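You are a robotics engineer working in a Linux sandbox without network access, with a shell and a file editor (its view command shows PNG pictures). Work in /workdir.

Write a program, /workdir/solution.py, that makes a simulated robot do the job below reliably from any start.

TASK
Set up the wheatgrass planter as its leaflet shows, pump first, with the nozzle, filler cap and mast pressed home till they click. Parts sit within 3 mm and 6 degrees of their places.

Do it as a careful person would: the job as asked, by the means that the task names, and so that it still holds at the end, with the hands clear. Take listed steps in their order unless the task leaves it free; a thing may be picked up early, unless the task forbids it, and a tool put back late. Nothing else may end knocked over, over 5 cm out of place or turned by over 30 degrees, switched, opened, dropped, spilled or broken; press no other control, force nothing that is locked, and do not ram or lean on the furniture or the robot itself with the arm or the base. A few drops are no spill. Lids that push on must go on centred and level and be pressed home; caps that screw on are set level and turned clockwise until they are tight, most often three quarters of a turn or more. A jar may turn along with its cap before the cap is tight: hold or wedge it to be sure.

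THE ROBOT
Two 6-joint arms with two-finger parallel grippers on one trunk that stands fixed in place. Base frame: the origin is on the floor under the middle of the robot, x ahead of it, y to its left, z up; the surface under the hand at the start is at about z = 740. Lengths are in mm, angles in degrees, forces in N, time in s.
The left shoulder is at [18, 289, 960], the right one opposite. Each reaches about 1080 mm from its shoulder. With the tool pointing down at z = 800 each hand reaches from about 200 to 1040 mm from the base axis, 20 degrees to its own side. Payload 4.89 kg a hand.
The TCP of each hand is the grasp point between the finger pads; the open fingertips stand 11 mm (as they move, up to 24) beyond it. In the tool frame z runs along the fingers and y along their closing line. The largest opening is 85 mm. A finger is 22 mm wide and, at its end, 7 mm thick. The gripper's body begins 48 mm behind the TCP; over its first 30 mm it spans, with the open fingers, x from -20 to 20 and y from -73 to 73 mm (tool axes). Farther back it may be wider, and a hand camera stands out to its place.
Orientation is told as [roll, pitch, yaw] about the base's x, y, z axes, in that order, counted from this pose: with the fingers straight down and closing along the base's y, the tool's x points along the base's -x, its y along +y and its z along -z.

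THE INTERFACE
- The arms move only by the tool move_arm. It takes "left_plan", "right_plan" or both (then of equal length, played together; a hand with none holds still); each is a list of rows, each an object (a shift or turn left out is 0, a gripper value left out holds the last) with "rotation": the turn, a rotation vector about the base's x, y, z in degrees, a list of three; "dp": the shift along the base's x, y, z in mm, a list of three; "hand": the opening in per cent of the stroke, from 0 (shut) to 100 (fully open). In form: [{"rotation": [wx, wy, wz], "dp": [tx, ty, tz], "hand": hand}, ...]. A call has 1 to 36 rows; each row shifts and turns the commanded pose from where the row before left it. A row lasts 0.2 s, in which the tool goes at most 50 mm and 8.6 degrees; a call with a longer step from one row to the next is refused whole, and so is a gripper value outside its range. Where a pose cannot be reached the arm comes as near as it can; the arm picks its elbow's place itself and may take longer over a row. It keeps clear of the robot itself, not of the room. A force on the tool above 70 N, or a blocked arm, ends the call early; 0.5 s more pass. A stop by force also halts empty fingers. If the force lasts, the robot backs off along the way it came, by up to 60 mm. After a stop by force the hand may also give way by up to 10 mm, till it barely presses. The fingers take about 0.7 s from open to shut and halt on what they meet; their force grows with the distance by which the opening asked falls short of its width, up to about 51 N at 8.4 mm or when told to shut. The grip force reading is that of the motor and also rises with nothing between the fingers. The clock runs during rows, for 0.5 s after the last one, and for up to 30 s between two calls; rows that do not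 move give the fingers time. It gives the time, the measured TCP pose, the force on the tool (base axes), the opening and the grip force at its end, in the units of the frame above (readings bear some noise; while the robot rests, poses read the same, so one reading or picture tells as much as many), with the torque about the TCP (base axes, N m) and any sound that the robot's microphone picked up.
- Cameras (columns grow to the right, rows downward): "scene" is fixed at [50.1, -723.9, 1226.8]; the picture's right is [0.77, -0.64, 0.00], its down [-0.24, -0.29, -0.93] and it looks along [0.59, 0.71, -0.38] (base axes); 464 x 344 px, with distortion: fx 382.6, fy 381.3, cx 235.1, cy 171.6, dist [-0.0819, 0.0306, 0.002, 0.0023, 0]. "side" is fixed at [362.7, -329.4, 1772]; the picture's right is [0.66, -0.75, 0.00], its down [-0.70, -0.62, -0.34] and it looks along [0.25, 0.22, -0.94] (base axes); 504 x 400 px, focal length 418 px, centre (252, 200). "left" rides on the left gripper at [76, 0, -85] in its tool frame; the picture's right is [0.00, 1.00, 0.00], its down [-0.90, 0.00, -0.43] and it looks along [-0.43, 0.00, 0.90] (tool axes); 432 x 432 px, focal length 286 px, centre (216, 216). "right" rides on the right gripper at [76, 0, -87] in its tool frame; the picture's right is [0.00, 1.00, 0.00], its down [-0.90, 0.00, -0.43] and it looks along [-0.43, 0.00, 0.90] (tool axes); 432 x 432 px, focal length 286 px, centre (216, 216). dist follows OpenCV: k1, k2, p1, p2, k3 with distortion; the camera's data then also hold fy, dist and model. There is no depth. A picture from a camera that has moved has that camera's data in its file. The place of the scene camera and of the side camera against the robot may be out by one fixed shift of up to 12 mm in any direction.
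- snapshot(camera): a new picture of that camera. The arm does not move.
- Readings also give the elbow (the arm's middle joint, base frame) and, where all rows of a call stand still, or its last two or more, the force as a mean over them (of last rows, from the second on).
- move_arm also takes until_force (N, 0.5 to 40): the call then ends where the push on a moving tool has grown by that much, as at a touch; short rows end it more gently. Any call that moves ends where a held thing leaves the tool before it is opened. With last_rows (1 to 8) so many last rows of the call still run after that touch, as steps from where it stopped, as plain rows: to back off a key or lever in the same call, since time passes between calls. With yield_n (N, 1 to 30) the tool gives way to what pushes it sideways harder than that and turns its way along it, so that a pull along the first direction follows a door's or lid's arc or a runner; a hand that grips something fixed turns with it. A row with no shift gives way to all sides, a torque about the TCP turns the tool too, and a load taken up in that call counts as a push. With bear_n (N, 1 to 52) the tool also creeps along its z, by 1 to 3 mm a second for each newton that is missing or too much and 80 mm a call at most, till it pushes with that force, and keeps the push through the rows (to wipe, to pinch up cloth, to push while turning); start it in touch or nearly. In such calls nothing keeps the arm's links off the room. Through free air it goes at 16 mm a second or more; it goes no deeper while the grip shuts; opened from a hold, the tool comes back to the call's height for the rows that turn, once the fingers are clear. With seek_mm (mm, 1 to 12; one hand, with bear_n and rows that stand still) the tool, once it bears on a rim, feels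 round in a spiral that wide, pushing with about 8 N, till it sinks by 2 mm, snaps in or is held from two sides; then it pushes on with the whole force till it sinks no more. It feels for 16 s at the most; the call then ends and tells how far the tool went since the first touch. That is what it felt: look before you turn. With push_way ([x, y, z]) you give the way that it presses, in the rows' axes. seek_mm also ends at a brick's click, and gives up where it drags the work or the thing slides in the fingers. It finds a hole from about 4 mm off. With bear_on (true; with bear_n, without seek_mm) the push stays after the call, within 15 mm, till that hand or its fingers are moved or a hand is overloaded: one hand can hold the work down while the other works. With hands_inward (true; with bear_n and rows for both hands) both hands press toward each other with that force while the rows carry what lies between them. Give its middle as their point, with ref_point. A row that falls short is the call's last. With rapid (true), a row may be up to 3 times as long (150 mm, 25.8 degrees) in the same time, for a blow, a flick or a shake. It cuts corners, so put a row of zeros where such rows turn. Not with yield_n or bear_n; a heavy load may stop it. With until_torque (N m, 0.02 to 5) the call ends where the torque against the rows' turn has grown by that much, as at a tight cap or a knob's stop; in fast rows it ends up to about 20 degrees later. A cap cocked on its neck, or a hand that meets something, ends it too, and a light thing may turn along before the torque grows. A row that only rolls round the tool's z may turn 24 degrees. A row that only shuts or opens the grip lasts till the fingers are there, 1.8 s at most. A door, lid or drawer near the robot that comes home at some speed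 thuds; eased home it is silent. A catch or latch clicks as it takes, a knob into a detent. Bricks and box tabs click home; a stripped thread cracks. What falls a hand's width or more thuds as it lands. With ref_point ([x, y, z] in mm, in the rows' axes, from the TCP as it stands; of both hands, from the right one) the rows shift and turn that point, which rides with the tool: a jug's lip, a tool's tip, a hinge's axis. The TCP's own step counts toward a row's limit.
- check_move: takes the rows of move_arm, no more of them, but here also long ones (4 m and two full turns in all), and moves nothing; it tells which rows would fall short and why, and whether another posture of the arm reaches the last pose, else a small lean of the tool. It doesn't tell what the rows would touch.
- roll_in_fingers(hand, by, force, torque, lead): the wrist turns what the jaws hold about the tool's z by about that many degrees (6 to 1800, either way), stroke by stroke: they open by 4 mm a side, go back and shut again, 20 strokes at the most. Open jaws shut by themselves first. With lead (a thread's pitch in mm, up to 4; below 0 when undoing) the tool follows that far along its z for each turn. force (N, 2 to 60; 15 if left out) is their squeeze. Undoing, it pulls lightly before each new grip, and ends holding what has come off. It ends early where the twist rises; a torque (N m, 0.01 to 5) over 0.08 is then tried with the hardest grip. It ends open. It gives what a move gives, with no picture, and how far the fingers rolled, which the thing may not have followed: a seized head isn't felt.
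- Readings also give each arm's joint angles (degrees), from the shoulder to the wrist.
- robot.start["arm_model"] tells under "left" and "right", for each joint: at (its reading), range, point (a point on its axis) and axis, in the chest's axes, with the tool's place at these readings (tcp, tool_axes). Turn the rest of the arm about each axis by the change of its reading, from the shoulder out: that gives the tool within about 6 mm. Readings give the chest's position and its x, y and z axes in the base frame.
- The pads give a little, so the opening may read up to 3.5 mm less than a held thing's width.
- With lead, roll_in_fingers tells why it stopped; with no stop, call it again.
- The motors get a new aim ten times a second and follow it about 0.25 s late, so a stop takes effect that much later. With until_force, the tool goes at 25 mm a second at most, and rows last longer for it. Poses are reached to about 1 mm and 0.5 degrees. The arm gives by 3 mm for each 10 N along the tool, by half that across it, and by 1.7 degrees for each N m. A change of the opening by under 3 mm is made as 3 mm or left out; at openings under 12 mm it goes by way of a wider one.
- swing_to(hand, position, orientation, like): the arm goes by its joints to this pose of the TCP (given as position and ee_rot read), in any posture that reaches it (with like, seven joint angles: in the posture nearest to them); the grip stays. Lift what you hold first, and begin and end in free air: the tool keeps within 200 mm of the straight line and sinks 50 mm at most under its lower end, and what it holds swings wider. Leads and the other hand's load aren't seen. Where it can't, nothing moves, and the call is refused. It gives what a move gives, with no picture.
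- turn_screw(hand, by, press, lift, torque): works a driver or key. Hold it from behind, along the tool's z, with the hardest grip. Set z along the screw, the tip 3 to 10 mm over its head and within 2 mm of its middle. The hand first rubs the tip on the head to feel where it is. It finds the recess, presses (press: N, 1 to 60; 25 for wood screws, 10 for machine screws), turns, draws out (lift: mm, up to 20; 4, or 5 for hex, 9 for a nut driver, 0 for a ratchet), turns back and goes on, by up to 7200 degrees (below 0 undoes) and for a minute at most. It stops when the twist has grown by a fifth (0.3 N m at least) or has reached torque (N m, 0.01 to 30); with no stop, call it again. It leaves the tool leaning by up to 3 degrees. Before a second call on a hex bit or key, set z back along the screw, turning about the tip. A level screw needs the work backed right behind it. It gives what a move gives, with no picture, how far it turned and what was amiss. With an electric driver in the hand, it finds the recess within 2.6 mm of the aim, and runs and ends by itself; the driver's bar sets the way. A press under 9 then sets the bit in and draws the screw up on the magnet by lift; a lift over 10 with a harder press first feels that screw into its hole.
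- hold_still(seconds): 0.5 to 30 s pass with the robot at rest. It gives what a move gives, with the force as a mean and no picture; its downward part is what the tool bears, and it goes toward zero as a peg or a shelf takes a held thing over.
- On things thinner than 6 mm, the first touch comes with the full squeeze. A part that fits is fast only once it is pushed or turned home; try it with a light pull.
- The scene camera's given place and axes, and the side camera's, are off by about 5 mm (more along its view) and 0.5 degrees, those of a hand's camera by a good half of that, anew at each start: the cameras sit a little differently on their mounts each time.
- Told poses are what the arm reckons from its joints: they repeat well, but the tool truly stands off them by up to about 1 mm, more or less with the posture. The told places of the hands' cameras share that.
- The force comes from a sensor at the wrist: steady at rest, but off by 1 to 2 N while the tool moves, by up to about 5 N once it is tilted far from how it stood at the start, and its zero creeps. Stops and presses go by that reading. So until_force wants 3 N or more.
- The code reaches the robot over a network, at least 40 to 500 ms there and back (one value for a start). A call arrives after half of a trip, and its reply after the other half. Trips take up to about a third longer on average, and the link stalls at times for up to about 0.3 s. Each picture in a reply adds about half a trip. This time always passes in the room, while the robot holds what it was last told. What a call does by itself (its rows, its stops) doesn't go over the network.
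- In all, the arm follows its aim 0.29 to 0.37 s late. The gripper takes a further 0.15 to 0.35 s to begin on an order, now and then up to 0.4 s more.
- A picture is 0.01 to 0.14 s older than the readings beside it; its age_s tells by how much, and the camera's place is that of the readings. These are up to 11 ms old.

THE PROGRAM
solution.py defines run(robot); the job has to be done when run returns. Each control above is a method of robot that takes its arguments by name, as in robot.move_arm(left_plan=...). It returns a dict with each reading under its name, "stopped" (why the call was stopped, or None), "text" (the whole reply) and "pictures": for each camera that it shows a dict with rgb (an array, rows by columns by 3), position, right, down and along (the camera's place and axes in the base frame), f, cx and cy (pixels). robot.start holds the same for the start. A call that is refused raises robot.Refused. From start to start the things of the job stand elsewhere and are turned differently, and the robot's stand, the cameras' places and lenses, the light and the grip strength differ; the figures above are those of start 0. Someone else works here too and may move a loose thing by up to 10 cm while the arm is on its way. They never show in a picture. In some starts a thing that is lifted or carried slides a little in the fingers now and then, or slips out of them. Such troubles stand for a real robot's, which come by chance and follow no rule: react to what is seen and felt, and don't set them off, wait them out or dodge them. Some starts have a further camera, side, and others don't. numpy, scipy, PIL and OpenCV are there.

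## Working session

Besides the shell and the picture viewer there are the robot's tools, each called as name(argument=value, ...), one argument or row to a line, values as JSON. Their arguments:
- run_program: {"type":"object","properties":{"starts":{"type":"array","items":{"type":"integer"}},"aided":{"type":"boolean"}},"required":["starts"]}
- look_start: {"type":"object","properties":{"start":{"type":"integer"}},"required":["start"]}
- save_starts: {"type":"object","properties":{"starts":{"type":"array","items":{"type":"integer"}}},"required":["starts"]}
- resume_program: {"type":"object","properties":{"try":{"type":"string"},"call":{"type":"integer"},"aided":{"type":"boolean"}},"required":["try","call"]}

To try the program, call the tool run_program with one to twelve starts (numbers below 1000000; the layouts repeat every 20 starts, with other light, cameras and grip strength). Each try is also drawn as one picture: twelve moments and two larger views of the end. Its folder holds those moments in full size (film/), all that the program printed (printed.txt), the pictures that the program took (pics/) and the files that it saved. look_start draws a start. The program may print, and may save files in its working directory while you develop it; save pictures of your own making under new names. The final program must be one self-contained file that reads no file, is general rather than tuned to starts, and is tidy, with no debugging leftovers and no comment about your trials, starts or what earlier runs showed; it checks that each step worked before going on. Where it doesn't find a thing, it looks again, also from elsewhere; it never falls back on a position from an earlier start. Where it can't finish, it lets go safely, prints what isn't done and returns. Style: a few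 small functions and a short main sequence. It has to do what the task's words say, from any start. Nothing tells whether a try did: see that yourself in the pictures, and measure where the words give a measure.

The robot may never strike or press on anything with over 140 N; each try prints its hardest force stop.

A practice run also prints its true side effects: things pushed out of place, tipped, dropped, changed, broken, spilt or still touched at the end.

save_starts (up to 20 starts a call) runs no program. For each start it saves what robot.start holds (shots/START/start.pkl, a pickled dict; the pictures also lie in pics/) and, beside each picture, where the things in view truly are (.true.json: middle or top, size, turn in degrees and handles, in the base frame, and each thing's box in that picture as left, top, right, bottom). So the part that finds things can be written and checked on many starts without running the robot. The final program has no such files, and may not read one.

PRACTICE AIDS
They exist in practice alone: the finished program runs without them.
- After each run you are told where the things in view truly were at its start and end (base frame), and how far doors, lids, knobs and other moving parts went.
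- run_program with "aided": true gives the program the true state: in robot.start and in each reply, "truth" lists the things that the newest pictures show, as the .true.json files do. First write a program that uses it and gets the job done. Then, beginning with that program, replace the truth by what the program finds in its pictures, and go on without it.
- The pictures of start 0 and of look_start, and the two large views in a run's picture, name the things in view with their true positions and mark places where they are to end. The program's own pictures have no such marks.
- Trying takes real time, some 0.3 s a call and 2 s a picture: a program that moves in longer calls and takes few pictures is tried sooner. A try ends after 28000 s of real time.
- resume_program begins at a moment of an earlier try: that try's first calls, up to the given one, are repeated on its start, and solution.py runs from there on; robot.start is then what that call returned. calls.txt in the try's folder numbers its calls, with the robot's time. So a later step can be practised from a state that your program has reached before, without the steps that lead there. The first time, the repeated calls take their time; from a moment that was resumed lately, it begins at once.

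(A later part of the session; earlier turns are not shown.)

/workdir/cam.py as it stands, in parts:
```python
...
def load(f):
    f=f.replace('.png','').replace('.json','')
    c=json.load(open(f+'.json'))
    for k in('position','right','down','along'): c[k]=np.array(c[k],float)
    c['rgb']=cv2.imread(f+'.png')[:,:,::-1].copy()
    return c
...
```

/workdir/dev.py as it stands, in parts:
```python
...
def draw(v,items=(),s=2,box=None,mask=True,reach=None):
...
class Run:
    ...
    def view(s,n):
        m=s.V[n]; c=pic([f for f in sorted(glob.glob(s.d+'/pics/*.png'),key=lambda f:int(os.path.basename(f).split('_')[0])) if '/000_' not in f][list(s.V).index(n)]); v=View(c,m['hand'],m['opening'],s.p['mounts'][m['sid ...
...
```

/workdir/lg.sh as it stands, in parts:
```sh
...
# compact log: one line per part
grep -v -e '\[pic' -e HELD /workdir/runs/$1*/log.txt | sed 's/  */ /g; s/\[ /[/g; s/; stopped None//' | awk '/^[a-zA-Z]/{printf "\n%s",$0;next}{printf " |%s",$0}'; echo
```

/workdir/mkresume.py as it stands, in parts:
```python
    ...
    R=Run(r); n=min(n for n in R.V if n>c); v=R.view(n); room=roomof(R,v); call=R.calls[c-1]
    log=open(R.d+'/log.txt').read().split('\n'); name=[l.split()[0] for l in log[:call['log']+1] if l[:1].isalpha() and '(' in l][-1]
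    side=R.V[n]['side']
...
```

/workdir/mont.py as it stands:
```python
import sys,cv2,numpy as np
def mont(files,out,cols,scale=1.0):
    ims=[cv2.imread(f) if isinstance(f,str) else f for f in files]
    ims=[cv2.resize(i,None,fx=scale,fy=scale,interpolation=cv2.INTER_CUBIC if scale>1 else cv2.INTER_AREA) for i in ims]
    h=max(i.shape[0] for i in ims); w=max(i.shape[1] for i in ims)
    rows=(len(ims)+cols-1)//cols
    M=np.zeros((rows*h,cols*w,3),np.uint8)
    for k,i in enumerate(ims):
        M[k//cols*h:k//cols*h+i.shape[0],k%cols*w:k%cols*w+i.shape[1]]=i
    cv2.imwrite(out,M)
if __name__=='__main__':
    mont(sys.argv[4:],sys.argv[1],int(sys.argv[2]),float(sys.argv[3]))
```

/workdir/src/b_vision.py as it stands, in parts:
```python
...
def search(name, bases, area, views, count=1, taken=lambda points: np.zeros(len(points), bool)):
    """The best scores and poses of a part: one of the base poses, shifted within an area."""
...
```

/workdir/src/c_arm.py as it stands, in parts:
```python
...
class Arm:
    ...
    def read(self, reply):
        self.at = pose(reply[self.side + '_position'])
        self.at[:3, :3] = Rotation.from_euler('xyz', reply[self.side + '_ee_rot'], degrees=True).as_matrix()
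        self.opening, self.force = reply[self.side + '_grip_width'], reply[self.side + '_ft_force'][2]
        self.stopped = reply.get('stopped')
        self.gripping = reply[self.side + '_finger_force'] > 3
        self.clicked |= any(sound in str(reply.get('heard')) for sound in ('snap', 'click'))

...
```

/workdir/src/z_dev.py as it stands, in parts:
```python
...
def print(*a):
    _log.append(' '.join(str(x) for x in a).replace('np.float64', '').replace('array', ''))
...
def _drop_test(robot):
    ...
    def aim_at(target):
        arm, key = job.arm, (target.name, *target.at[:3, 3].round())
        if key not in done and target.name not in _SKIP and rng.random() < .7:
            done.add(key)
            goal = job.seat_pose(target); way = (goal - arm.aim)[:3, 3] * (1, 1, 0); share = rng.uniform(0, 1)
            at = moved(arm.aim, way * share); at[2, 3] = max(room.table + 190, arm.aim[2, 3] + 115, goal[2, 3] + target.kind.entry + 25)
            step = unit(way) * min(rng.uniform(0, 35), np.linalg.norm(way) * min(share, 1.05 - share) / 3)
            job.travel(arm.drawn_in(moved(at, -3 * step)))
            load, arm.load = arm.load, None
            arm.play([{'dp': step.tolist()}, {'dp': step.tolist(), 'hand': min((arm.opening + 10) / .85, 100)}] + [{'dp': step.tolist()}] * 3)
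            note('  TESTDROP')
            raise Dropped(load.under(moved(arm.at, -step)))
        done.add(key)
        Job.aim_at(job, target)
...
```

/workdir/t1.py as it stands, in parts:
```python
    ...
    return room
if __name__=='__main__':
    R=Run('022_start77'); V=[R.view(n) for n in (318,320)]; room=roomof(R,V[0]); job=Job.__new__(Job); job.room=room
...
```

run_program(
  starts=[20,21,22,23,24,25,26,27],
  aided=true,
)

```text
start 20: the program ran to its end; ended at 3233 s after 1297 calls; force stops 1, the hardest at 70 N; side effects: none; picture: runs/028_start20/film.png
truly, at the start (base frame, mm): black water pump middle [916.0, -299.0, 759.0], turned 27.0 degrees; teal planter deck middle [785.0, 3.0, 755.0], turned -89.0 degrees; black net pot middle [468.0, 34.0, 761.0], turned 0.0 degrees; brown seed pod middle [779.0, -173.0, 764.0], turned -129.0 degrees; clear dome middle [474.0, -30.0, 757.0], turned -103.0 degrees; black net pot middle [445.0, -251.0, 761.0], turned 84.0 degrees; brown seed pod middle [453.0, -172.0, 764.0], turned 107.0 degrees; clear dome middle [611.0, 273.0, 757.0], turned -12.0 degrees; black net pot middle [537.0, -279.0, 761.0], turned -142.0 degrees; brown seed pod middle [634.0, -190.0, 764.0], turned 69.0 degrees; clear dome middle [462.0, 145.0, 757.0], turned 100.0 degrees; black net pot middle [736.0, -244.0, 761.0], turned 17.0 degrees; brown seed pod middle [740.0, -310.0, 764.0], turned -84.0 degrees; clear dome middle [565.0, 199.0, 757.0], turned -98.0 degrees; red level float middle [677.0, -279.0, 767.0], turned -80.0 degrees; white lamp hood middle [794.0, 298.0, 750.0], turned -180.0 degrees
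truly, at the end (base frame, mm): black water pump middle [602.0, 1.0, 764.0], turned 90.0 degrees; teal planter deck middle [626.0, 1.0, 817.0], turned -90.0 degrees; black net pot middle [639.0, 32.0, 801.0], turned 56.0 degrees; brown seed pod middle [450.0, -240.0, 764.0], turned 83.0 degrees; clear dome middle [639.0, 32.0, 830.0], turned -100.0 degrees; black net pot middle [639.0, 98.0, 801.0], turned 81.0 degrees; brown seed pod middle [419.0, -165.0, 752.0], turned 81.0 degrees; clear dome middle [611.0, 273.0, 757.0], turned -12.0 degrees; black net pot middle [543.0, 31.0, 759.0], turned 130.0 degrees; brown seed pod middle [361.0, -121.0, 752.0], turned 61.0 degrees; clear dome middle [462.0, 145.0, 757.0], turned 100.0 degrees; black net pot middle [640.0, -32.0, 801.0], turned 48.0 degrees; brown seed pod middle [639.0, 32.0, 807.0], turned -108.0 degrees; clear dome middle [565.0, 199.0, 757.0], turned -98.0 degrees; red level float middle [595.0, -62.0, 799.0], turned -80.0 degrees; white lamp hood middle [661.0, 0.0, 920.0], turned -91.0 degrees
  seated 0.96 [1. 1.]
result drops 8 failed pot:368 pod:721 pod:955 | calls 1297 real 4864 s

start 21: the program ran to its end; ended at 2072 s after 932 calls; force stops 0; side effects: none; picture: runs/028_start21/film.png
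truly, at the start (base frame, mm): black water pump middle [838.0, -164.0, 759.0], turned -122.0 degrees; teal planter deck middle [791.0, 48.0, 755.0], turned -96.0 degrees; black net pot middle [467.0, -3.0, 761.0], turned -3.0 degrees; brown seed pod middle [855.0, -240.0, 764.0], turned -101.0 degrees; clear dome middle [365.0, 220.0, 757.0], turned -108.0 degrees; black net pot middle [382.0, -26.0, 761.0], turned 130.0 degrees; brown seed pod middle [658.0, -186.0, 764.0], turned 69.0 degrees; clear dome middle [453.0, 86.0, 757.0], turned 86.0 degrees; black net pot middle [392.0, -263.0, 761.0], turned -45.0 degrees; brown seed pod middle [657.0, -273.0, 764.0], turned -47.0 degrees; clear dome middle [597.0, 283.0, 757.0], turned -65.0 degrees; black net pot middle [537.0, -248.0, 761.0], turned -44.0 degrees; brown seed pod middle [438.0, -169.0, 764.0], turned -90.0 degrees; clear dome middle [820.0, 237.0, 757.0], turned 111.0 degrees; red level float middle [581.0, -173.0, 767.0], turned 53.0 degrees; white lamp hood middle [870.0, 350.0, 750.0], turned -180.0 degrees
truly, at the end (base frame, mm): 
  seated 0.90 [0.4 0.5]
result drops 7 failed pump:126 pot:270 float:771 | calls 932 real 3071 s

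start 22: the program ran to its end; ended at 2087 s after 937 calls; force stops 0; side effects: none; picture: runs/028_start22/film.png
truly, at the start (base frame, mm): black water pump middle [720.0, -200.0, 759.0], turned -148.0 degrees; teal planter deck middle [789.0, -19.0, 755.0], turned -91.0 degrees; black net pot middle [505.0, -151.0, 761.0], turned -74.0 degrees; brown seed pod middle [808.0, -200.0, 764.0], turned -28.0 degrees; clear dome middle [684.0, 309.0, 757.0], turned -46.0 degrees; black net pot middle [585.0, -207.0, 761.0], turned -92.0 degrees; brown seed pod middle [454.0, -213.0, 764.0], turned 112.0 degrees; clear dome middle [705.0, 200.0, 757.0], turned -99.0 degrees; black net pot middle [503.0, 35.0, 761.0], turned 166.0 degrees; brown seed pod middle [647.0, -215.0, 764.0], turned -130.0 degrees; clear dome middle [622.0, 216.0, 757.0], turned -67.0 degrees; black net pot middle [462.0, -42.0, 761.0], turned 88.0 degrees; brown seed pod middle [401.0, -194.0, 764.0], turned 6.0 degrees; clear dome middle [534.0, 253.0, 757.0], turned 24.0 degrees; red level float middle [573.0, -279.0, 767.0], turned -60.0 degrees; white lamp hood middle [870.0, 314.0, 750.0], turned 164.0 degrees
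truly, at the end (base frame, mm): black water pump middle [602.0, -1.0, 764.0], turned -90.0 degrees; teal planter deck middle [626.0, -1.0, 817.0], turned -90.0 degrees; black net pot middle [640.0, -98.0, 801.0], turned -74.0 degrees; brown seed pod middle [640.0, 31.0, 807.0], turned 6.0 degrees; clear dome middle [615.0, 61.0, 827.0], turned 77.0 degrees; black net pot middle [640.0, 30.0, 801.0], turned -86.0 degrees; brown seed pod middle [639.0, -98.0, 808.0], turned 123.0 degrees; clear dome middle [630.0, -98.0, 836.0], turned -95.0 degrees; black net pot middle [639.0, -32.0, 801.0], turned 166.0 degrees; brown seed pod middle [507.0, -24.0, 752.0], turned 54.0 degrees; clear dome middle [658.0, 390.0, 757.0], turned -105.0 degrees; black net pot middle [641.0, 95.0, 801.0], turned 124.0 degrees; brown seed pod middle [639.0, -31.0, 807.0], turned 6.0 degrees; clear dome middle [639.0, -32.0, 830.0], turned -6.0 degrees; red level float middle [595.0, -66.0, 799.0], turned -105.0 degrees; white lamp hood middle [661.0, 0.0, 920.0], turned -90.0 degrees
  seated 0.96 [0.4 0.6]
result drops 12 failed pod:447 dome:693 cap:880 | calls 937 real 2956 s

start 23: the program ran to its end; ended at 1568 s after 702 calls; force stops 0; side effects: none; picture: runs/028_start23/film.png
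truly, at the start (base frame, mm): black water pump middle [894.0, -188.0, 759.0], turned -82.0 degrees; teal planter deck middle [796.0, 75.0, 755.0], turned -95.0 degrees; black net pot middle [482.0, -113.0, 761.0], turned 103.0 degrees; brown seed pod middle [558.0, -185.0, 764.0], turned 12.0 degrees; clear dome middle [404.0, 217.0, 757.0], turned 5.0 degrees; black net pot middle [427.0, 10.0, 761.0], turned 165.0 degrees; brown seed pod middle [526.0, 39.0, 764.0], turned 146.0 degrees; clear dome middle [449.0, 414.0, 757.0], turned 162.0 degrees; black net pot middle [754.0, -122.0, 761.0], turned 116.0 degrees; brown seed pod middle [528.0, -47.0, 764.0], turned 146.0 degrees; clear dome middle [470.0, 246.0, 757.0], turned 20.0 degrees; black net pot middle [648.0, -175.0, 761.0], turned 169.0 degrees; brown seed pod middle [843.0, -138.0, 764.0], turned 147.0 degrees; clear dome middle [549.0, 343.0, 757.0], turned 28.0 degrees; red level float middle [571.0, -130.0, 767.0], turned 143.0 degrees; white lamp hood middle [805.0, 396.0, 750.0], turned 180.0 degrees
truly, at the end (base frame, mm): black water pump middle [602.0, 100.0, 764.0], turned -90.0 degrees; teal planter deck middle [626.0, 99.0, 818.0], turned -90.0 degrees; black net pot middle [640.0, 68.0, 803.0], turned 105.0 degrees; brown seed pod middle [640.0, 3.0, 809.0], turned -41.0 degrees; clear dome middle [641.0, 4.0, 831.0], turned 10.0 degrees; black net pot middle [640.0, 196.0, 802.0], turned -55.0 degrees; brown seed pod middle [640.0, 196.0, 808.0], turned -105.0 degrees; clear dome middle [641.0, 132.0, 831.0], turned 123.0 degrees; black net pot middle [640.0, 4.0, 803.0], turned 125.0 degrees; brown seed pod middle [640.0, 131.0, 808.0], turned 105.0 degrees; clear dome middle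 [641.0, 196.0, 831.0], turned -32.0 degrees; black net pot middle [640.0, 132.0, 802.0], turned -171.0 degrees; brown seed pod middle [641.0, 67.0, 808.0], turned -173.0 degrees; clear dome middle [640.0, 68.0, 831.0], turned 61.0 degrees; red level float middle [594.0, 35.0, 801.0], turned -170.0 degrees; white lamp hood middle [661.0, 100.0, 920.0], turned -90.0 degrees
  seated 0.97 [-0.3  0.3]
result drops 10 failed nozzle:152 | calls 702 real 2446 s

start 24: the program ran to its end; ended at 3196 s after 1498 calls; force stops 1, the hardest at 70 N; side effects: none; picture: runs/028_start24/film.png
truly, at the start (base frame, mm): black water pump middle [572.0, -144.0, 759.0], turned -13.0 degrees; teal planter deck middle [737.0, 38.0, 755.0], turned -91.0 degrees; black net pot middle [498.0, -171.0, 761.0], turned 15.0 degrees; brown seed pod middle [494.0, -260.0, 764.0], turned 144.0 degrees; clear dome middle [356.0, 241.0, 757.0], turned -147.0 degrees; black net pot middle [584.0, -223.0, 761.0], turned 31.0 degrees; brown seed pod middle [570.0, -290.0, 764.0], turned 60.0 degrees; clear dome middle [595.0, 326.0, 757.0], turned -12.0 degrees; black net pot middle [867.0, -282.0, 761.0], turned -7.0 degrees; brown seed pod middle [739.0, -175.0, 764.0], turned -24.0 degrees; clear dome middle [446.0, 61.0, 757.0], turned 0.0 degrees; black net pot middle [307.0, -81.0, 761.0], turned -154.0 degrees; brown seed pod middle [629.0, -134.0, 764.0], turned -99.0 degrees; clear dome middle [576.0, 240.0, 757.0], turned -172.0 degrees; red level float middle [749.0, -309.0, 767.0], turned -3.0 degrees; white lamp hood middle [870.0, 376.0, 750.0], turned -147.0 degrees
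truly, at the end (base frame, mm): black water pump middle [457.0, 228.0, 753.0], turned 90.0 degrees; teal planter deck middle [571.0, 49.0, 817.0], turned -90.0 degrees; black net pot middle [535.0, 180.0, 831.0], turned 132.0 degrees; brown seed pod middle [584.0, -49.0, 807.0], turned -146.0 degrees; clear dome middle [248.0, 220.0, 757.0], turned -107.0 degrees; black net pot middle [585.0, 17.0, 801.0], turned 168.0 degrees; brown seed pod middle [547.0, -186.0, 752.0], turned 109.0 degrees; clear dome middle [584.0, 80.0, 830.0], turned -147.0 degrees; black net pot middle [585.0, -48.0, 801.0], turned 43.0 degrees; brown seed pod middle [584.0, 17.0, 807.0], turned -16.0 degrees; clear dome middle [584.0, -47.0, 830.0], turned -1.0 degrees; black net pot middle [585.0, 80.0, 801.0], turned 116.0 degrees; brown seed pod middle [585.0, 81.0, 807.0], turned -54.0 degrees; clear dome middle [584.0, 17.0, 830.0], turned -117.0 degrees; red level float middle [540.0, -16.0, 799.0], turned -24.0 degrees; white lamp hood middle [870.0, 376.0, 750.0], turned -147.0 degrees
  FAILED the mast could not be taken
result drops 7 failed pump:1020 pot:1208 mast:1497 | calls 1498 real 5457 s

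start 25: the program ran to its end; ended at 2733 s after 1066 calls; force stops 0; side effects: none; picture: runs/028_start25/film.png
truly, at the start (base frame, mm): black water pump middle [788.0, -97.0, 759.0], turned 125.0 degrees; teal planter deck middle [782.0, 84.0, 755.0], turned -90.0 degrees; black net pot middle [753.0, -185.0, 761.0], turned 176.0 degrees; brown seed pod middle [514.0, 92.0, 764.0], turned 53.0 degrees; clear dome middle [560.0, 365.0, 757.0], turned -48.0 degrees; black net pot middle [574.0, -102.0, 761.0], turned -107.0 degrees; brown seed pod middle [375.0, 60.0, 764.0], turned -48.0 degrees; clear dome middle [428.0, 125.0, 757.0], turned 126.0 degrees; black net pot middle [823.0, -166.0, 761.0], turned -106.0 degrees; brown seed pod middle [636.0, -92.0, 764.0], turned -102.0 degrees; clear dome middle [462.0, 378.0, 757.0], turned 124.0 degrees; black net pot middle [402.0, -128.0, 761.0], turned 68.0 degrees; brown seed pod middle [841.0, -271.0, 764.0], turned 118.0 degrees; clear dome middle [510.0, 176.0, 757.0], turned 145.0 degrees; red level float middle [682.0, -174.0, 767.0], turned -162.0 degrees; white lamp hood middle [821.0, 396.0, 750.0], turned -174.0 degrees
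truly, at the end (base frame, mm): black water pump middle [605.0, 100.0, 758.0], turned -90.0 degrees; teal planter deck middle [625.0, 98.0, 817.0], turned -90.0 degrees; black net pot middle [640.0, 195.0, 801.0], turned 110.0 degrees; brown seed pod middle [640.0, 66.0, 807.0], turned -38.0 degrees; clear dome middle [639.0, 66.0, 830.0], turned -62.0 degrees; black net pot middle [639.0, 131.0, 801.0], turned -158.0 degrees; brown seed pod middle [639.0, 195.0, 807.0], turned -84.0 degrees; clear dome middle [639.0, 132.0, 830.0], turned 0.0 degrees; black net pot middle [639.0, 3.0, 801.0], turned -35.0 degrees; brown seed pod middle [638.0, 3.0, 807.0], turned -31.0 degrees; clear dome middle [640.0, 196.0, 830.0], turned 105.0 degrees; black net pot middle [639.0, 65.0, 801.0], turned 70.0 degrees; brown seed pod middle [638.0, 131.0, 807.0], turned -124.0 degrees; clear dome middle [638.0, 4.0, 830.0], turned 145.0 degrees; red level float middle [594.0, 33.0, 799.0], turned -101.0 degrees; white lamp hood middle [660.0, 99.0, 920.0], turned -90.0 degrees
  seated 0.95 [-0.7 -0.4]
result drops 11 failed | calls 1066 real 3749 s

start 26: the program ran to its end; ended at 2088 s after 765 calls; force stops 0; side effects: none; picture: runs/028_start26/film.png
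truly, at the start (base frame, mm): black water pump middle [500.0, -143.0, 759.0], turned -35.0 degrees; teal planter deck middle [734.0, 77.0, 755.0], turned -91.0 degrees; black net pot middle [435.0, 54.0, 761.0], turned -70.0 degrees; brown seed pod middle [470.0, -11.0, 764.0], turned -15.0 degrees; clear dome middle [544.0, 268.0, 757.0], turned 45.0 degrees; black net pot middle [846.0, -324.0, 761.0], turned 94.0 degrees; brown seed pod middle [635.0, -303.0, 764.0], turned 95.0 degrees; clear dome middle [415.0, 259.0, 757.0], turned 78.0 degrees; black net pot middle [668.0, -158.0, 761.0], turned 104.0 degrees; brown seed pod middle [833.0, -240.0, 764.0], turned 98.0 degrees; clear dome middle [417.0, 334.0, 757.0], turned 46.0 degrees; black net pot middle [722.0, -255.0, 761.0], turned -134.0 degrees; brown seed pod middle [608.0, -256.0, 764.0], turned 79.0 degrees; clear dome middle [446.0, 121.0, 757.0], turned 3.0 degrees; red level float middle [563.0, -208.0, 767.0], turned 162.0 degrees; white lamp hood middle [872.0, 350.0, 750.0], turned -3.0 degrees
truly, at the end (base frame, mm): black water pump middle [552.0, 49.0, 764.0], turned -90.0 degrees; teal planter deck middle [576.0, 49.0, 817.0], turned -90.0 degrees; black net pot middle [590.0, 16.0, 801.0], turned -110.0 degrees; brown seed pod middle [590.0, 17.0, 807.0], turned -15.0 degrees; clear dome middle [590.0, 17.0, 830.0], turned 120.0 degrees; black net pot middle [824.0, -135.0, 759.0], turned 171.0 degrees; brown seed pod middle [596.0, -116.0, 752.0], turned 177.0 degrees; clear dome middle [590.0, -49.0, 830.0], turned 17.0 degrees; black net pot middle [590.0, 145.0, 801.0], turned 76.0 degrees; brown seed pod middle [869.0, -313.0, 752.0], turned 90.0 degrees; clear dome middle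 [417.0, 334.0, 757.0], turned 46.0 degrees; black net pot middle [590.0, -48.0, 801.0], turned -134.0 degrees; brown seed pod middle [590.0, -48.0, 807.0], turned 157.0 degrees; clear dome middle [489.0, 35.0, 757.0], turned 132.0 degrees; red level float middle [545.0, -15.0, 799.0], turned 171.0 degrees; white lamp hood middle [611.0, 49.0, 920.0], turned -90.0 degrees
  seated 0.93 [-0.7 -1. ]
result drops 7 failed nozzle:166 pot:411 pod:605 | calls 765 real 2808 s

start 27: the program ran to its end; ended at 2343 s after 942 calls; force stops 0; side effects: none; picture: runs/028_start27/film.png
truly, at the start (base frame, mm): black water pump middle [507.0, -164.0, 759.0], turned -11.0 degrees; teal planter deck middle [735.0, 97.0, 755.0], turned -88.0 degrees; black net pot middle [474.0, -81.0, 761.0], turned -105.0 degrees; brown seed pod middle [351.0, -96.0, 764.0], turned -37.0 degrees; clear dome middle [431.0, 161.0, 757.0], turned 136.0 degrees; black net pot middle [730.0, -194.0, 761.0], turned -54.0 degrees; brown seed pod middle [756.0, -81.0, 764.0], turned 124.0 degrees; clear dome middle [759.0, 311.0, 757.0], turned 179.0 degrees; black net pot middle [423.0, 21.0, 761.0], turned -85.0 degrees; brown seed pod middle [428.0, -243.0, 764.0], turned 114.0 degrees; clear dome middle [454.0, 361.0, 757.0], turned -21.0 degrees; black net pot middle [571.0, -120.0, 761.0], turned 76.0 degrees; brown seed pod middle [845.0, -205.0, 764.0], turned 45.0 degrees; clear dome middle [410.0, 275.0, 757.0], turned 76.0 degrees; red level float middle [588.0, -181.0, 767.0], turned -98.0 degrees; white lamp hood middle [755.0, 396.0, 750.0], turned 180.0 degrees
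truly, at the end (base frame, mm): black water pump middle [548.0, 101.0, 761.0], turned 91.0 degrees; teal planter deck middle [575.0, 101.0, 817.0], turned -89.0 degrees; black net pot middle [588.0, 133.0, 801.0], turned 32.0 degrees; brown seed pod middle [587.0, 197.0, 807.0], turned -79.0 degrees; clear dome middle [590.0, 6.0, 830.0], turned 136.0 degrees; black net pot middle [587.0, 197.0, 801.0], turned 42.0 degrees; brown seed pod middle [588.0, 132.0, 807.0], turned 129.0 degrees; clear dome middle [651.0, 205.0, 762.0], turned 53.0 degrees; black net pot middle [589.0, 69.0, 801.0], turned -44.0 degrees; brown seed pod middle [590.0, 6.0, 807.0], turned 116.0 degrees; clear dome middle [587.0, 133.0, 830.0], turned -65.0 degrees; black net pot middle [591.0, 6.0, 801.0], turned 137.0 degrees; brown seed pod middle [590.0, 70.0, 807.0], turned 46.0 degrees; clear dome middle [589.0, 70.0, 830.0], turned 78.0 degrees; red level float middle [544.0, 37.0, 799.0], turned -97.0 degrees; white lamp hood middle [611.0, 101.0, 920.0], turned -90.0 degrees
  seated 0.97 [1.6 0.1]
result drops 10 failed dome:727 cap:868 | calls 942 real 3321 s
```

```bash
cd /workdir; cat > fl.py <<'E'
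"""fl.py RUN [all]: compact logs of the steps that failed in a drop test"""
import sys,re,glob
def steps(r):
    out=[]
    for l in open(glob.glob(f'/workdir/runs/{r}*')[0]+'/log.txt').read().split('\n'):
        m=re.match(r'([a-z]+) (\(.*\))$',l)
        if m:
            if out and out[-1][0]==l: out[-1][1].append('##')
            else: out.append((l,[]))
        elif out: out[-1][1].append(l)
    return out
def short(L):
    o=[];pic=None
    for l in L:
        l=l.strip()
        if l.startswith('[pic'): pic=l.split()[1]; continue
        if l.startswith(('HELD','planter 0.[7-9]','TESTDROP')) or re.match(r'planter (0\.[6-9]|1)',l) or re.match(r'\[\d+ heard thud; stopped None',l): continue
        l=re.sub(r'\s+',' ',l).replace('((','(').replace('([','[').replace('])',']').replace('[ ','[').replace('., ',' ').replace('.]',']').replace('0.','.').replace('), ',' ').replace('[(','').replace(')]','').replace('; stopped None','').replace('the commanded pose is now the measured one','')
        l=re.sub(r'^spot \w+',f'spot@{pic}',l); l=re.sub(r'^\w+ close',f'cl@{pic}',l); l=re.sub(r'^(touch True|press) \[.* (\S+) ?\]',lambda m:m[1][0]+m[2],l); l=re.sub(r'^held (\S+) (\S+) (\S+)',r'h\2',l)
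        o.append(l)
    return '|'.join(o)
if __name__=='__main__':
    import os
    W=int(os.environ.get('W',1300)); pat=os.environ.get('P','FAILED')
    for r in sys.argv[1:]:
        for name,L in steps(r):
            s=name+' '+short(L)
            if re.search(pat,s): print('==',r,s if len(s)<W else s[:W*2//3]+' ..... '+s[-W//3:])
E
W=1500 python3 fl.py 028_start20 028_start21 028_start22 028_start23
```

```text
== 028_start20 pot (14, -96, 40) plan .01 lean 0|cl@152 .88 [-.2 .4] 0|dropped at [627. -116. 872]|spot@165 .94 [644 -194 749], 86 (.69 [688 -216 749], 86 (.49 [645 -124 819], 86|spot@165 .53 [763 -253 783], 180 (.5 [737 -267 752], 72 (.41 [672 -11 822], 72|##|plan .01 lean 0|cl@168 .84 [-.5 .6] 0|h.71|h.64|aside .28 [36. 9. 740] 0 0|spot@199 .98 [360 91 740], 0 (.65 [383 99 752], 72|##|plan .23 lean 0|cl@202 .87 [-.1 .5] 0|h.66|h.60|aside .19 [78. 91. 740] 0 0|spot@233 .92 [781 91 740], 0 (.68 [791 113 752], 72 (.39 [694 28 822], 72|##|plan .04 lean 0|cl@236 .82 [.9 1. ] 0|h.52|h.59|aside .22 [78. -59. 740] 0 0|spot@267 .95 [781 -59 740], 0 (.32 [693 -28 822], 72|##|plan .00 lean 0|cl@270 .92 [-. -.1] 0|h.66|h.61|aside .20 [78. -59. 740] 0 0|spot@301 .9 [781 -58 740], 0 (.35 [700 -13 822], 72|##|plan .00 lean 0|cl@304 .88 [-.3 .1] 0|h.67|h.76|aside .21 [78. -59. 740] 0 0|spot@334 .98 [780 -59 740], 0 (.59 [805 -60 752], 72 (.3 [693 -27 822], 72|##|plan .00 lean 0|cl@337 .95 [-.2 .2] 0|h.60|h.70|aside .21 [78. -59. 740] 0 0|spot@368 .9 [780 -58 740], 0 (.68 [806 -56 752], 72 (.34 [693 -27 822], 72|##|FAILED too many attempts
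== 028_start20 pod (14, -32, 43) plan .02 lean 0|cl@634 .94 [-.9 -.1] 0|dropped at [698. -198. 867]|spot@647 .83 [714 -230 749], 86 (.6 [702 -183 749], 86|spot@647 .32 [720 -225 749], 86 (.27 [673 -217 749], 86 (.31 [635 -122 819], 86|spot@655 .33 [721 -224 749], 86 (.32 [696 -181 749], 86 (.5 [641 -126 819], 86|##|plan 1.81 lean 49|cl@658 .39 [.5 .1] 86|spot@662 .39 [719 -225 749], 86 (.3 [671 -214 749], 86 (.48 [637 -125 819], 86|plan 1.89 lean 15|cl@665 .42 [. -0] 86|spot@669 .36 [719 -225 749], 86 (.34 [671 -213 749], 86 (.31 [622 -92 819], 86|spot@677 .37 [683 -203 749], 86 (.34 [697 -181 749], 86 (.26 [618 -101 810], 0|spot@699 .37 [830 494 740], 0 (.31 [719 -223 749], 86 (.26 [644 -118 819], 86|spot@721 .39 [814 502 740], 0 (.35 [847 526 749], 86 (.18 [694 -4 810], 0|FAILED the pod is not to be seen
== 028_start20 pod (14, 96, 43) spot@845 .18 [560 51 749], 86 (.45 [640 -126 819], 86|plan 1.82 lean 49|cl@848 .39 [-1.6 45. ] 86|spot@852 .55 [638 -125 819], 86|plan 2.01 lean 29|cl@855 .57 [-.5 .1] 86|aside .22 [45. -233. 752] 90 25|spot@867 .93 [448 -249 749], 86 (.93 [457 -106 749], 86 (.0 [612 -105 810], 0|##|plan .65 lean 31|cl@870 .92 [-.2 -.7] 86|aside .03 [45. -263. 752] 90 35|spot@882 .95 [452 -264 749], 86 (.92 [443 -169 749], 86 (.0 [605 -121 810], 0|##|plan .65 lean 31|cl@885 .94 [. -.4] 86|aside .01 [45. -263. 752] 90 35|spot@897 .95 [451 -264 749], 86 (.91 [443 -169 749], 86 (.0 [601 -121 810], 0|##|plan .65 lean 31|cl@900 .94 [.1 -.7] 86|aside .01 [45. -263. 752] 90 35|spot@912 .95 [451 -264 749], 86 (.91 [443 -169 749], 86 (.0 [603 -120 810], 0|##|plan .65 lean 31|cl@915 .94 [.2 -.4] 86|aside .01 [45. -263. 752] 90 35|spot@927 .95 [451 -265 749], 86 (.92 [443 -169 749], 86 (.0 [603 -111 810], 0|##|plan .65 lean 31|cl@930 .94 [.2 -.3] 86|aside .02 [45.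 -239. 740] 0 55|spot@942 .95 [457 -106 749], 86 (.95 [450 -239 740], 0|##|plan 1.20 lean 1|cl@944 .85 [. -.6] 86|aside .11 [372. -14. 752] 90 5|spot@955 .93 [451 -239 740], 0 (.88 [374 -141 749], 86|##|FAILED too many attempts
== 028_start21 pump (-24, 0, 5) plan .11 lean 0|cl@45 .95 [-.1 -.1] 0|dropped at [709. -48. 894]|spot@54 .64 [700 -61 740], 0 (.33 [578 -152 740], 0 (.44 [604 56 744], 0|##|plan 1.69 lean 8|blocked [70. -58. 822]|spot@61 .57 [700 -61 740], 0 (.37 [605 54 744], 0|plan 1.21 lean 8|blocked [699. -58. 822]|spot@68 .29 [690 -78 771], 140 (.17 [718 -74 771], 140 (.37 [598 46 744], 0|spot@76 .39 [717 252 740], 0 (.42 [593 -72 775], 140|plan 2.68 lean 10|cl@79 .35 [5. 7.5] 0|spot@83 .3 [470 23 771], 140 (.15 [486 42 757], 90 (.51 [597 53 744], 0|plan .43 lean 0|cl@88 .32 [-.6 -6. ] 0|spot@92 .24 [468 24 771], 140 (.52 [594 67 775], 140|plan 2.02 lean 0|cl@94 .31 [1.3 -6.1] 0|spot@98 .24 [465 26 740], 0 (.17 [465 6 752], 90 (.42 [594 -85 744], 0|spot@106 .54 [701 262 740], 0 (.35 [691 243 771], 140 (.52 [599 159 744], 0|plan 2.74 lean 32|cl@110 .53 [2.7 -9.8] 0|plan 3.27 lean 0|blocked [704. 253. 854]|spot@117 .53 [697 256 740], 0 (.42 [697 276 752], 90 (.15 [580 134 744], 0|plan 3.57 lean 8|cl@120 .57 [-.3 .4] 0|grip failed [.1 . 41.1]|spot@126 .56 [697 256 740], 0 (.42 [728 279 757], 90 (.26 [574 133 744], 0|FAILED the pump could not be taken
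== 028_start21 pot (14, 32, 40) plan 1.24 lean 35|cl@242 .53 [-. -.1] 180|grip failed [-.6 .3 .1]|spot@251 .57 [405 -359 740], 0 (.49 [403 -336 752], 72|plan .00 lean 0|cl@254 .57 [25.7 -4.2] 72|plan .56 lean 17|blocked [399. -308. 1040]|FAILED the left arm did not get where it was sent
== 028_start21 float (-32, -64, 32) plan .01 lean 0|cl@535 .93 [.4 1.7] 0|h.93|hole .71 [.1 -.1]|tip .50 [.8 -1.1]|h1.00|hole .66 [.2 .3]|tip .63 [. .1]|aside .22 [42. 109. 740] 0 0|spot@566 .99 [418 109 740], 0 (.18 [465 83 747], 85|##|plan .00 lean 0|cl@570 .99 [-.5 -.1] 0|h.94|hole .57 [.1 -.6]|tip .46 [.4 -.1]|h.92|hole .69 [.5 -.1]|tip .57 [-.1 -.9]|aside .22 [42. 109. 740] 0 0|spot@601 1.0 [419 112 740], 0 (.16 [470 109 747], 85|##|plan .00 lean 0|cl@604 .99 [-.1 -.4] 0|h1.00|hole .70 [.8 . ]|tip .50 [1. -.6]|h.97|hole .56 [.2 -.6]|tip .50 [. -1.1]|aside .22 [42. 109. 740] 0 0|spot@635 1.0 [417 111 740], 0 (.16 [472 105 747], 85|##|plan .00 lean 0|cl@638 .99 [-.1 -.6] 0|h1.00|hole .66 [.7 -.1]|tip .55 [.9 -.8]|h.90|hole .66 [.4 -.2]|tip .56 [-.3 -.3]|aside .22 [42. 109. 740] 0 0|spot@669 1.0 [418 110 740], 0 (.16 [456 148 747], 85|##|plan .00 lean 0|cl@672 .99 [-.1 -.6] 0|h.99|hole .21 [1.3 -2.4]|tip .45 [.7 -. ]|h1.00|hole .58 [.5 -1. ]|tip .57 [-.4 -1.3]|aside .22 [42. 109. 740] 0 0|spot@703 1.0 [417 109 740], 0 (.18 [471 110 747], 85|##|plan .00 lean 0|cl@706 .99 [.1 -.4] 0|h.96|hole .19 [-.4 -2.7]|tip .50 [1.1 -.4]|h.95|hole .11 [-2.2 -.1]|tip .66 [.2 -.8]|aside .22 [42. 109. 740] 0 0|spot@737 1.0 [419 110 740], 0 (.16 [455 148 747], 85|##|plan .00 lean 0|cl@740 .99 [-.1 -.6] 0|h1.00|hole .44 [.2 -1.1]|tip .57 [.7 .3]|h.96|hole .58 [.5 -.6]|tip .71 [.3 -1.2]|aside .22 [42. 109. 740] 0 0|spot@771 1.0 [421 109 740], 0 (.14 [465 140 747], 85|##|FAILED too many attempts
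== 028_start22 pod (14, 96, 43) plan 1.56 lean 36|blocked [815. 50. 859]|spot@396 .38 [699 447 740], 0 (.24 [806 490 750], 86|spot@404 .15 [860 186 750], 86 (.19 [626 -70 820], 86|spot@426 .36 [835 493 740], 0 (.29 [861 505 750], 86 (.22 [693 -6 810], 0|spot@447 .4 [807 532 750], 86 (.37 [813 493 750], 86 (.21 [673 -81 820], 86|FAILED the pod is not to be seen
== 028_start22 dome (14, 32, 73) plan .16 lean 0|cl@591 .69 [.5 -.7] 0|dropped at [638. 31. 899]|seated .56 [-1.4 -1.5]|seated .79 [-.9 .7]|spot@604 .16 [518 -69 740], 0 (.11 [551 -6 774], 180 (.22 [610 49 831], 90|spot@612 .28 [470 -52 761], 90 (.2 [468 26 761], 90 (.21 [687 -0 810], 0|spot@634 .45 [576 -427 761], 90 (.42 [601 -427 761], 90 (.15 [670 -28 810], 0|##|plan 1.26 lean 45|cl@638 .35 [21.2 3.5] 90|spot@642 .41 [714 -429 761], 90 (.38 [560 -423 761], 90|spot@650 .28 [476 -41 774], 180 (.24 [459 13 761], 90 (.21 [605 67 831], 90|spot@672 .35 [604 -417 740], 0 (.32 [561 -445 761], 90 (.18 [695 -3 810], 0|spot@693 .32 [581 -438 740], 0 (.32 [588 -416 761], 90 (.13 [629 -127 810], 0|FAILED the dome is not to be seen
== 028_start22 cap (-32, 64, 62) plan .00 lean 0|cl@756 .82 [-.9 .3] 0|dropped at [693. -122. 896]|seated .53 [-1.3 -1.5]|seated .73 [-.8 .9]|seated .99 [2.2 -1.8]|spot@769 .36 [686 -3 810], 0|spot@777 .2 [865 -130 740], 0 (.18 [873 -217 749], 64 (.27 [690 8 810], 0|spot@799 .95 [768 -332 763], 180 (.23 [800 -481 740], 0 (.18 [640 30 833], 180|##|plan 1.26 lean 35|cl@803 .91 [-.2 .6] 180|aside .18 [675. -272. 754] 90 55|spot@815 .78 [672 -270 754], 90 (.44 [650 -263 749], 64 (.09 [587 -127 824], 90|##|plan 1.10 lean 0|cl@817 .77 [. .1] 90|aside .07 [735. -272. 754] 90 1|spot@828 .78 [735 -273 754], 90 (.51 [711 -277 754], 90 (.12 [626 -99 824], 90|##|plan 1.10 lean 0|cl@830 .78 [-. .5] 90|aside .03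 [765. -272. 754] 90 3|spot@841 .78 [765 -272 754], 90 (.49 [741 -267 754], 90|##|plan 1.10 lean 0|cl@843 .78 [.2 .2] 90|aside .00 [765. -272. 754] 90 2|spot@854 .75 [765 -273 754], 90 (.52 [743 -266 749], 64|##|plan 1.10 lean 0|cl@856 .77 [-. .6] 90|aside .00 [765. -272. 754] 90 1|spot@867 .78 [766 -272 754], 90 (.52 [742 -267 754], 90|##|plan 1.10 lean 0|cl@869 .74 [.1 -.1] 90|aside .00 [765. -272. 754] 90 0|spot@880 .78 [765 -270 754], 90 (.5 [742 -264 754], 90|##|FAILED too many attempts
== 028_start23 nozzle (-24, 0, 33) plan .15 lean 0|cl@61 1.0 [. 1.3] 0|dropped at [591. -46. 899]|spot@70 .87 [549 -60 740], 0|##|plan 3.00 lean 0|cl@73 .75 [-.3 -.1] 0|h.84|t9.6|push False [1.5 .8 7.4]|top press False [-.1 1.2 8.7]|top press False [.8 -.3 8.8]|spot@101 .0 [723 1 740], 0 (.0 [736 80 740], 0 (.37 [619 101 753], 84|spot@109 .0 [750 88 740], 0 (.0 [747 138 740], 0 (.24 [603 97 744], 0|spot@131 .27 [761 -362 749], 84 (.26 [782 -366 749], 84 (.27 [629 88 753], 84|spot@152 .19 [769 -350 749], 84 (.18 [746 -350 749], 84 (.23 [612 112 744], 0|FAILED the nozzle is not to be seen
```

```bash
cd /workdir && python3 - <<'E'
import json,numpy as np
def show(r,a,b):
    C=json.load(open(f'runs/{r}/calls.json'))
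    for c in C[a-1:b]:
        if c['name']!='move_arm': print(c['n'],c['name']); continue
        s='left' if 'left_plan' in c['kw'] else 'right'
        print(c['n'],c['kw'],np.round(c['dp'][0]),np.round(c[s+'_position']),np.round(c[s+'_ee_rot']),np.round(c[s+'_joint angles']),c['stopped'], 'other',np.round(c[('left' if s=='right' else 'right')+'_position']))
show('028_start21',536,546); print(); show('028_start20',170,180)
E
```

```text
536 {'right_plan': 1} [0. 2. 0.] [ 581. -173.  830.] [-0. -0.  0.] [ 12.  25.   0. 109. 134.  90.  12.] None other [ 430.  430. 1037.]
537 {'right_plan': 7, 'until_force': 5} [  0.   0. -26.] [ 581. -173.  804.] [-0. -0.  0.] [ 12.  28.   0. 110. 138.  90.  12.] None other [ 430.  430. 1037.]
538 {'right_plan': 1} [0 0 0] [ 581. -173.  804.] [-0. -0.  0.] [ 12.  28.   0. 110. 138.  90.  12.] None other [ 430.  430. 1037.]
539 {'right_plan': 16} [ 12. 158. 125.] [593. -14. 929.] [-0. -1.  0.] [ 26.  28.   0.  87. 115.  90.  26.] None other [ 430.  430. 1037.]
540 snapshot
541 {'right_plan': 4} [  0.   1. -46.] [594. -14. 898.] [-0. -1.  0.] [ 26.  30.   0.  89. 120.  91.  26.] None other [ 429.  430. 1038.]
542 {'right_plan': 1, 'until_force': 8} [-2. -1. -5.] [594. -14. 894.] [ 0. -0.  1.] [ 26.  30.   0.  89. 119.  90.  25.] None other [ 429.  430. 1038.]
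543 {'right_plan': 4} [ 0.  0. 73.] [591. -14. 952.] [-0.  0.  0.] [ 26.  27.   0.  85. 111.  90.  25.] None other [ 430.  430. 1037.]
544 {'right_plan': 1, 'until_force': 8} [3. 0. 6.] [595. -14. 957.] [ 0. -0.  0.] [ 26.  27.   0.  84. 111.  90.  25.] None other [ 430.  430. 1037.]
545 {'right_plan': 6} [40.  3. 22.] [635. -12. 979.] [-0.  0.  0.] [ 24.  30.   0.  75. 106.  90.  24.] None other [ 430.  430. 1037.]
546 snapshot

170 {'right_plan': 5, 'until_force': 5} [  0.   0. -20.] [ 444. -250.  797.] [0. 0. 0.] [  5.  13.   0. 136. 148.  90.   5.] None other [ 430.  430. 1040.]
171 {'right_plan': 1} [0 0 0] [ 444. -250.  797.] [0. 0. 0.] [  5.  13.   0. 136. 148.  90.   5.] None other [ 430.  430. 1040.]
172 {'right_plan': 21} [194. 155. 132.] [639. -95. 929.] [-0.  0.  0.] [ 18.  28.   0.  87. 114.  90.  18.] None other [ 430.  430. 1040.]
173 snapshot
174 {'right_plan': 4} [  0.   0. -52.] [639. -94. 887.] [-0.  0.  0.] [ 18.  30.   0.  90. 120.  90.  18.] None other [ 429.  430. 1040.]
175 {'right_plan': 1, 'until_force': 8} [-1. -1. -3.] [639. -94. 886.] [0. 0. 0.] [ 18.  30.   0.  90. 120.  90.  18.] None other [ 429.  430. 1040.]
176 {'right_plan': 4} [ 0.  0. 63.] [637. -95. 937.] [0. 1. 0.] [ 17.  27.   0.  87. 113.  89.  17.] None other [ 430.  430. 1040.]
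177 {'right_plan': 1, 'until_force': 8} [2. 1. 4.] [639. -94. 941.] [0. 0. 0.] [ 18.  27.   0.  87. 113.  90.  18.] None other [ 430.  430. 1040.]
178 {'right_plan': 5} [-4. 35. 38.] [635. -59. 980.] [0. 0. 0.] [ 21.  27.   0.  80. 107.  90.  21.] None other [ 430.  430. 1040.]
179 snapshot
180 {'right_plan': 9} [  0. 120.   0.] [635.  60. 980.] [ 0. -0.  0.] [ 30.  36.   0.  66. 102.  90.  30.] None other [ 430.  430. 1040.]
```

```bash
cd /workdir && export OMP_NUM_THREADS=1 OPENBLAS_NUM_THREADS=1 && cat > sv.py <<'E'
"""sv.py RUN:n ... -> v/a.png, whole pictures, labelled"""
from dev import *
ims=[];Rs={}
for a in sys.argv[1:]:
    r,ns=a.split(':'); R=Rs.setdefault(r,Run(r))
    for n in ns.split(','):
        im=draw(R.view(int(n)),s=1,mask=False); cv2.putText(im,f'{r[-2:]}:{n}',(5,425),0,.6,(0,255,255),2); ims.append(im)
mont(ims,'v/a.png',int(os.environ.get('C',3)),float(os.environ.get('S',1)))
E
python3 sv.py 028_start20:165,173,179 028_start21:540,546,54,61 028_start22:396,604
```

```text
(no output)
```

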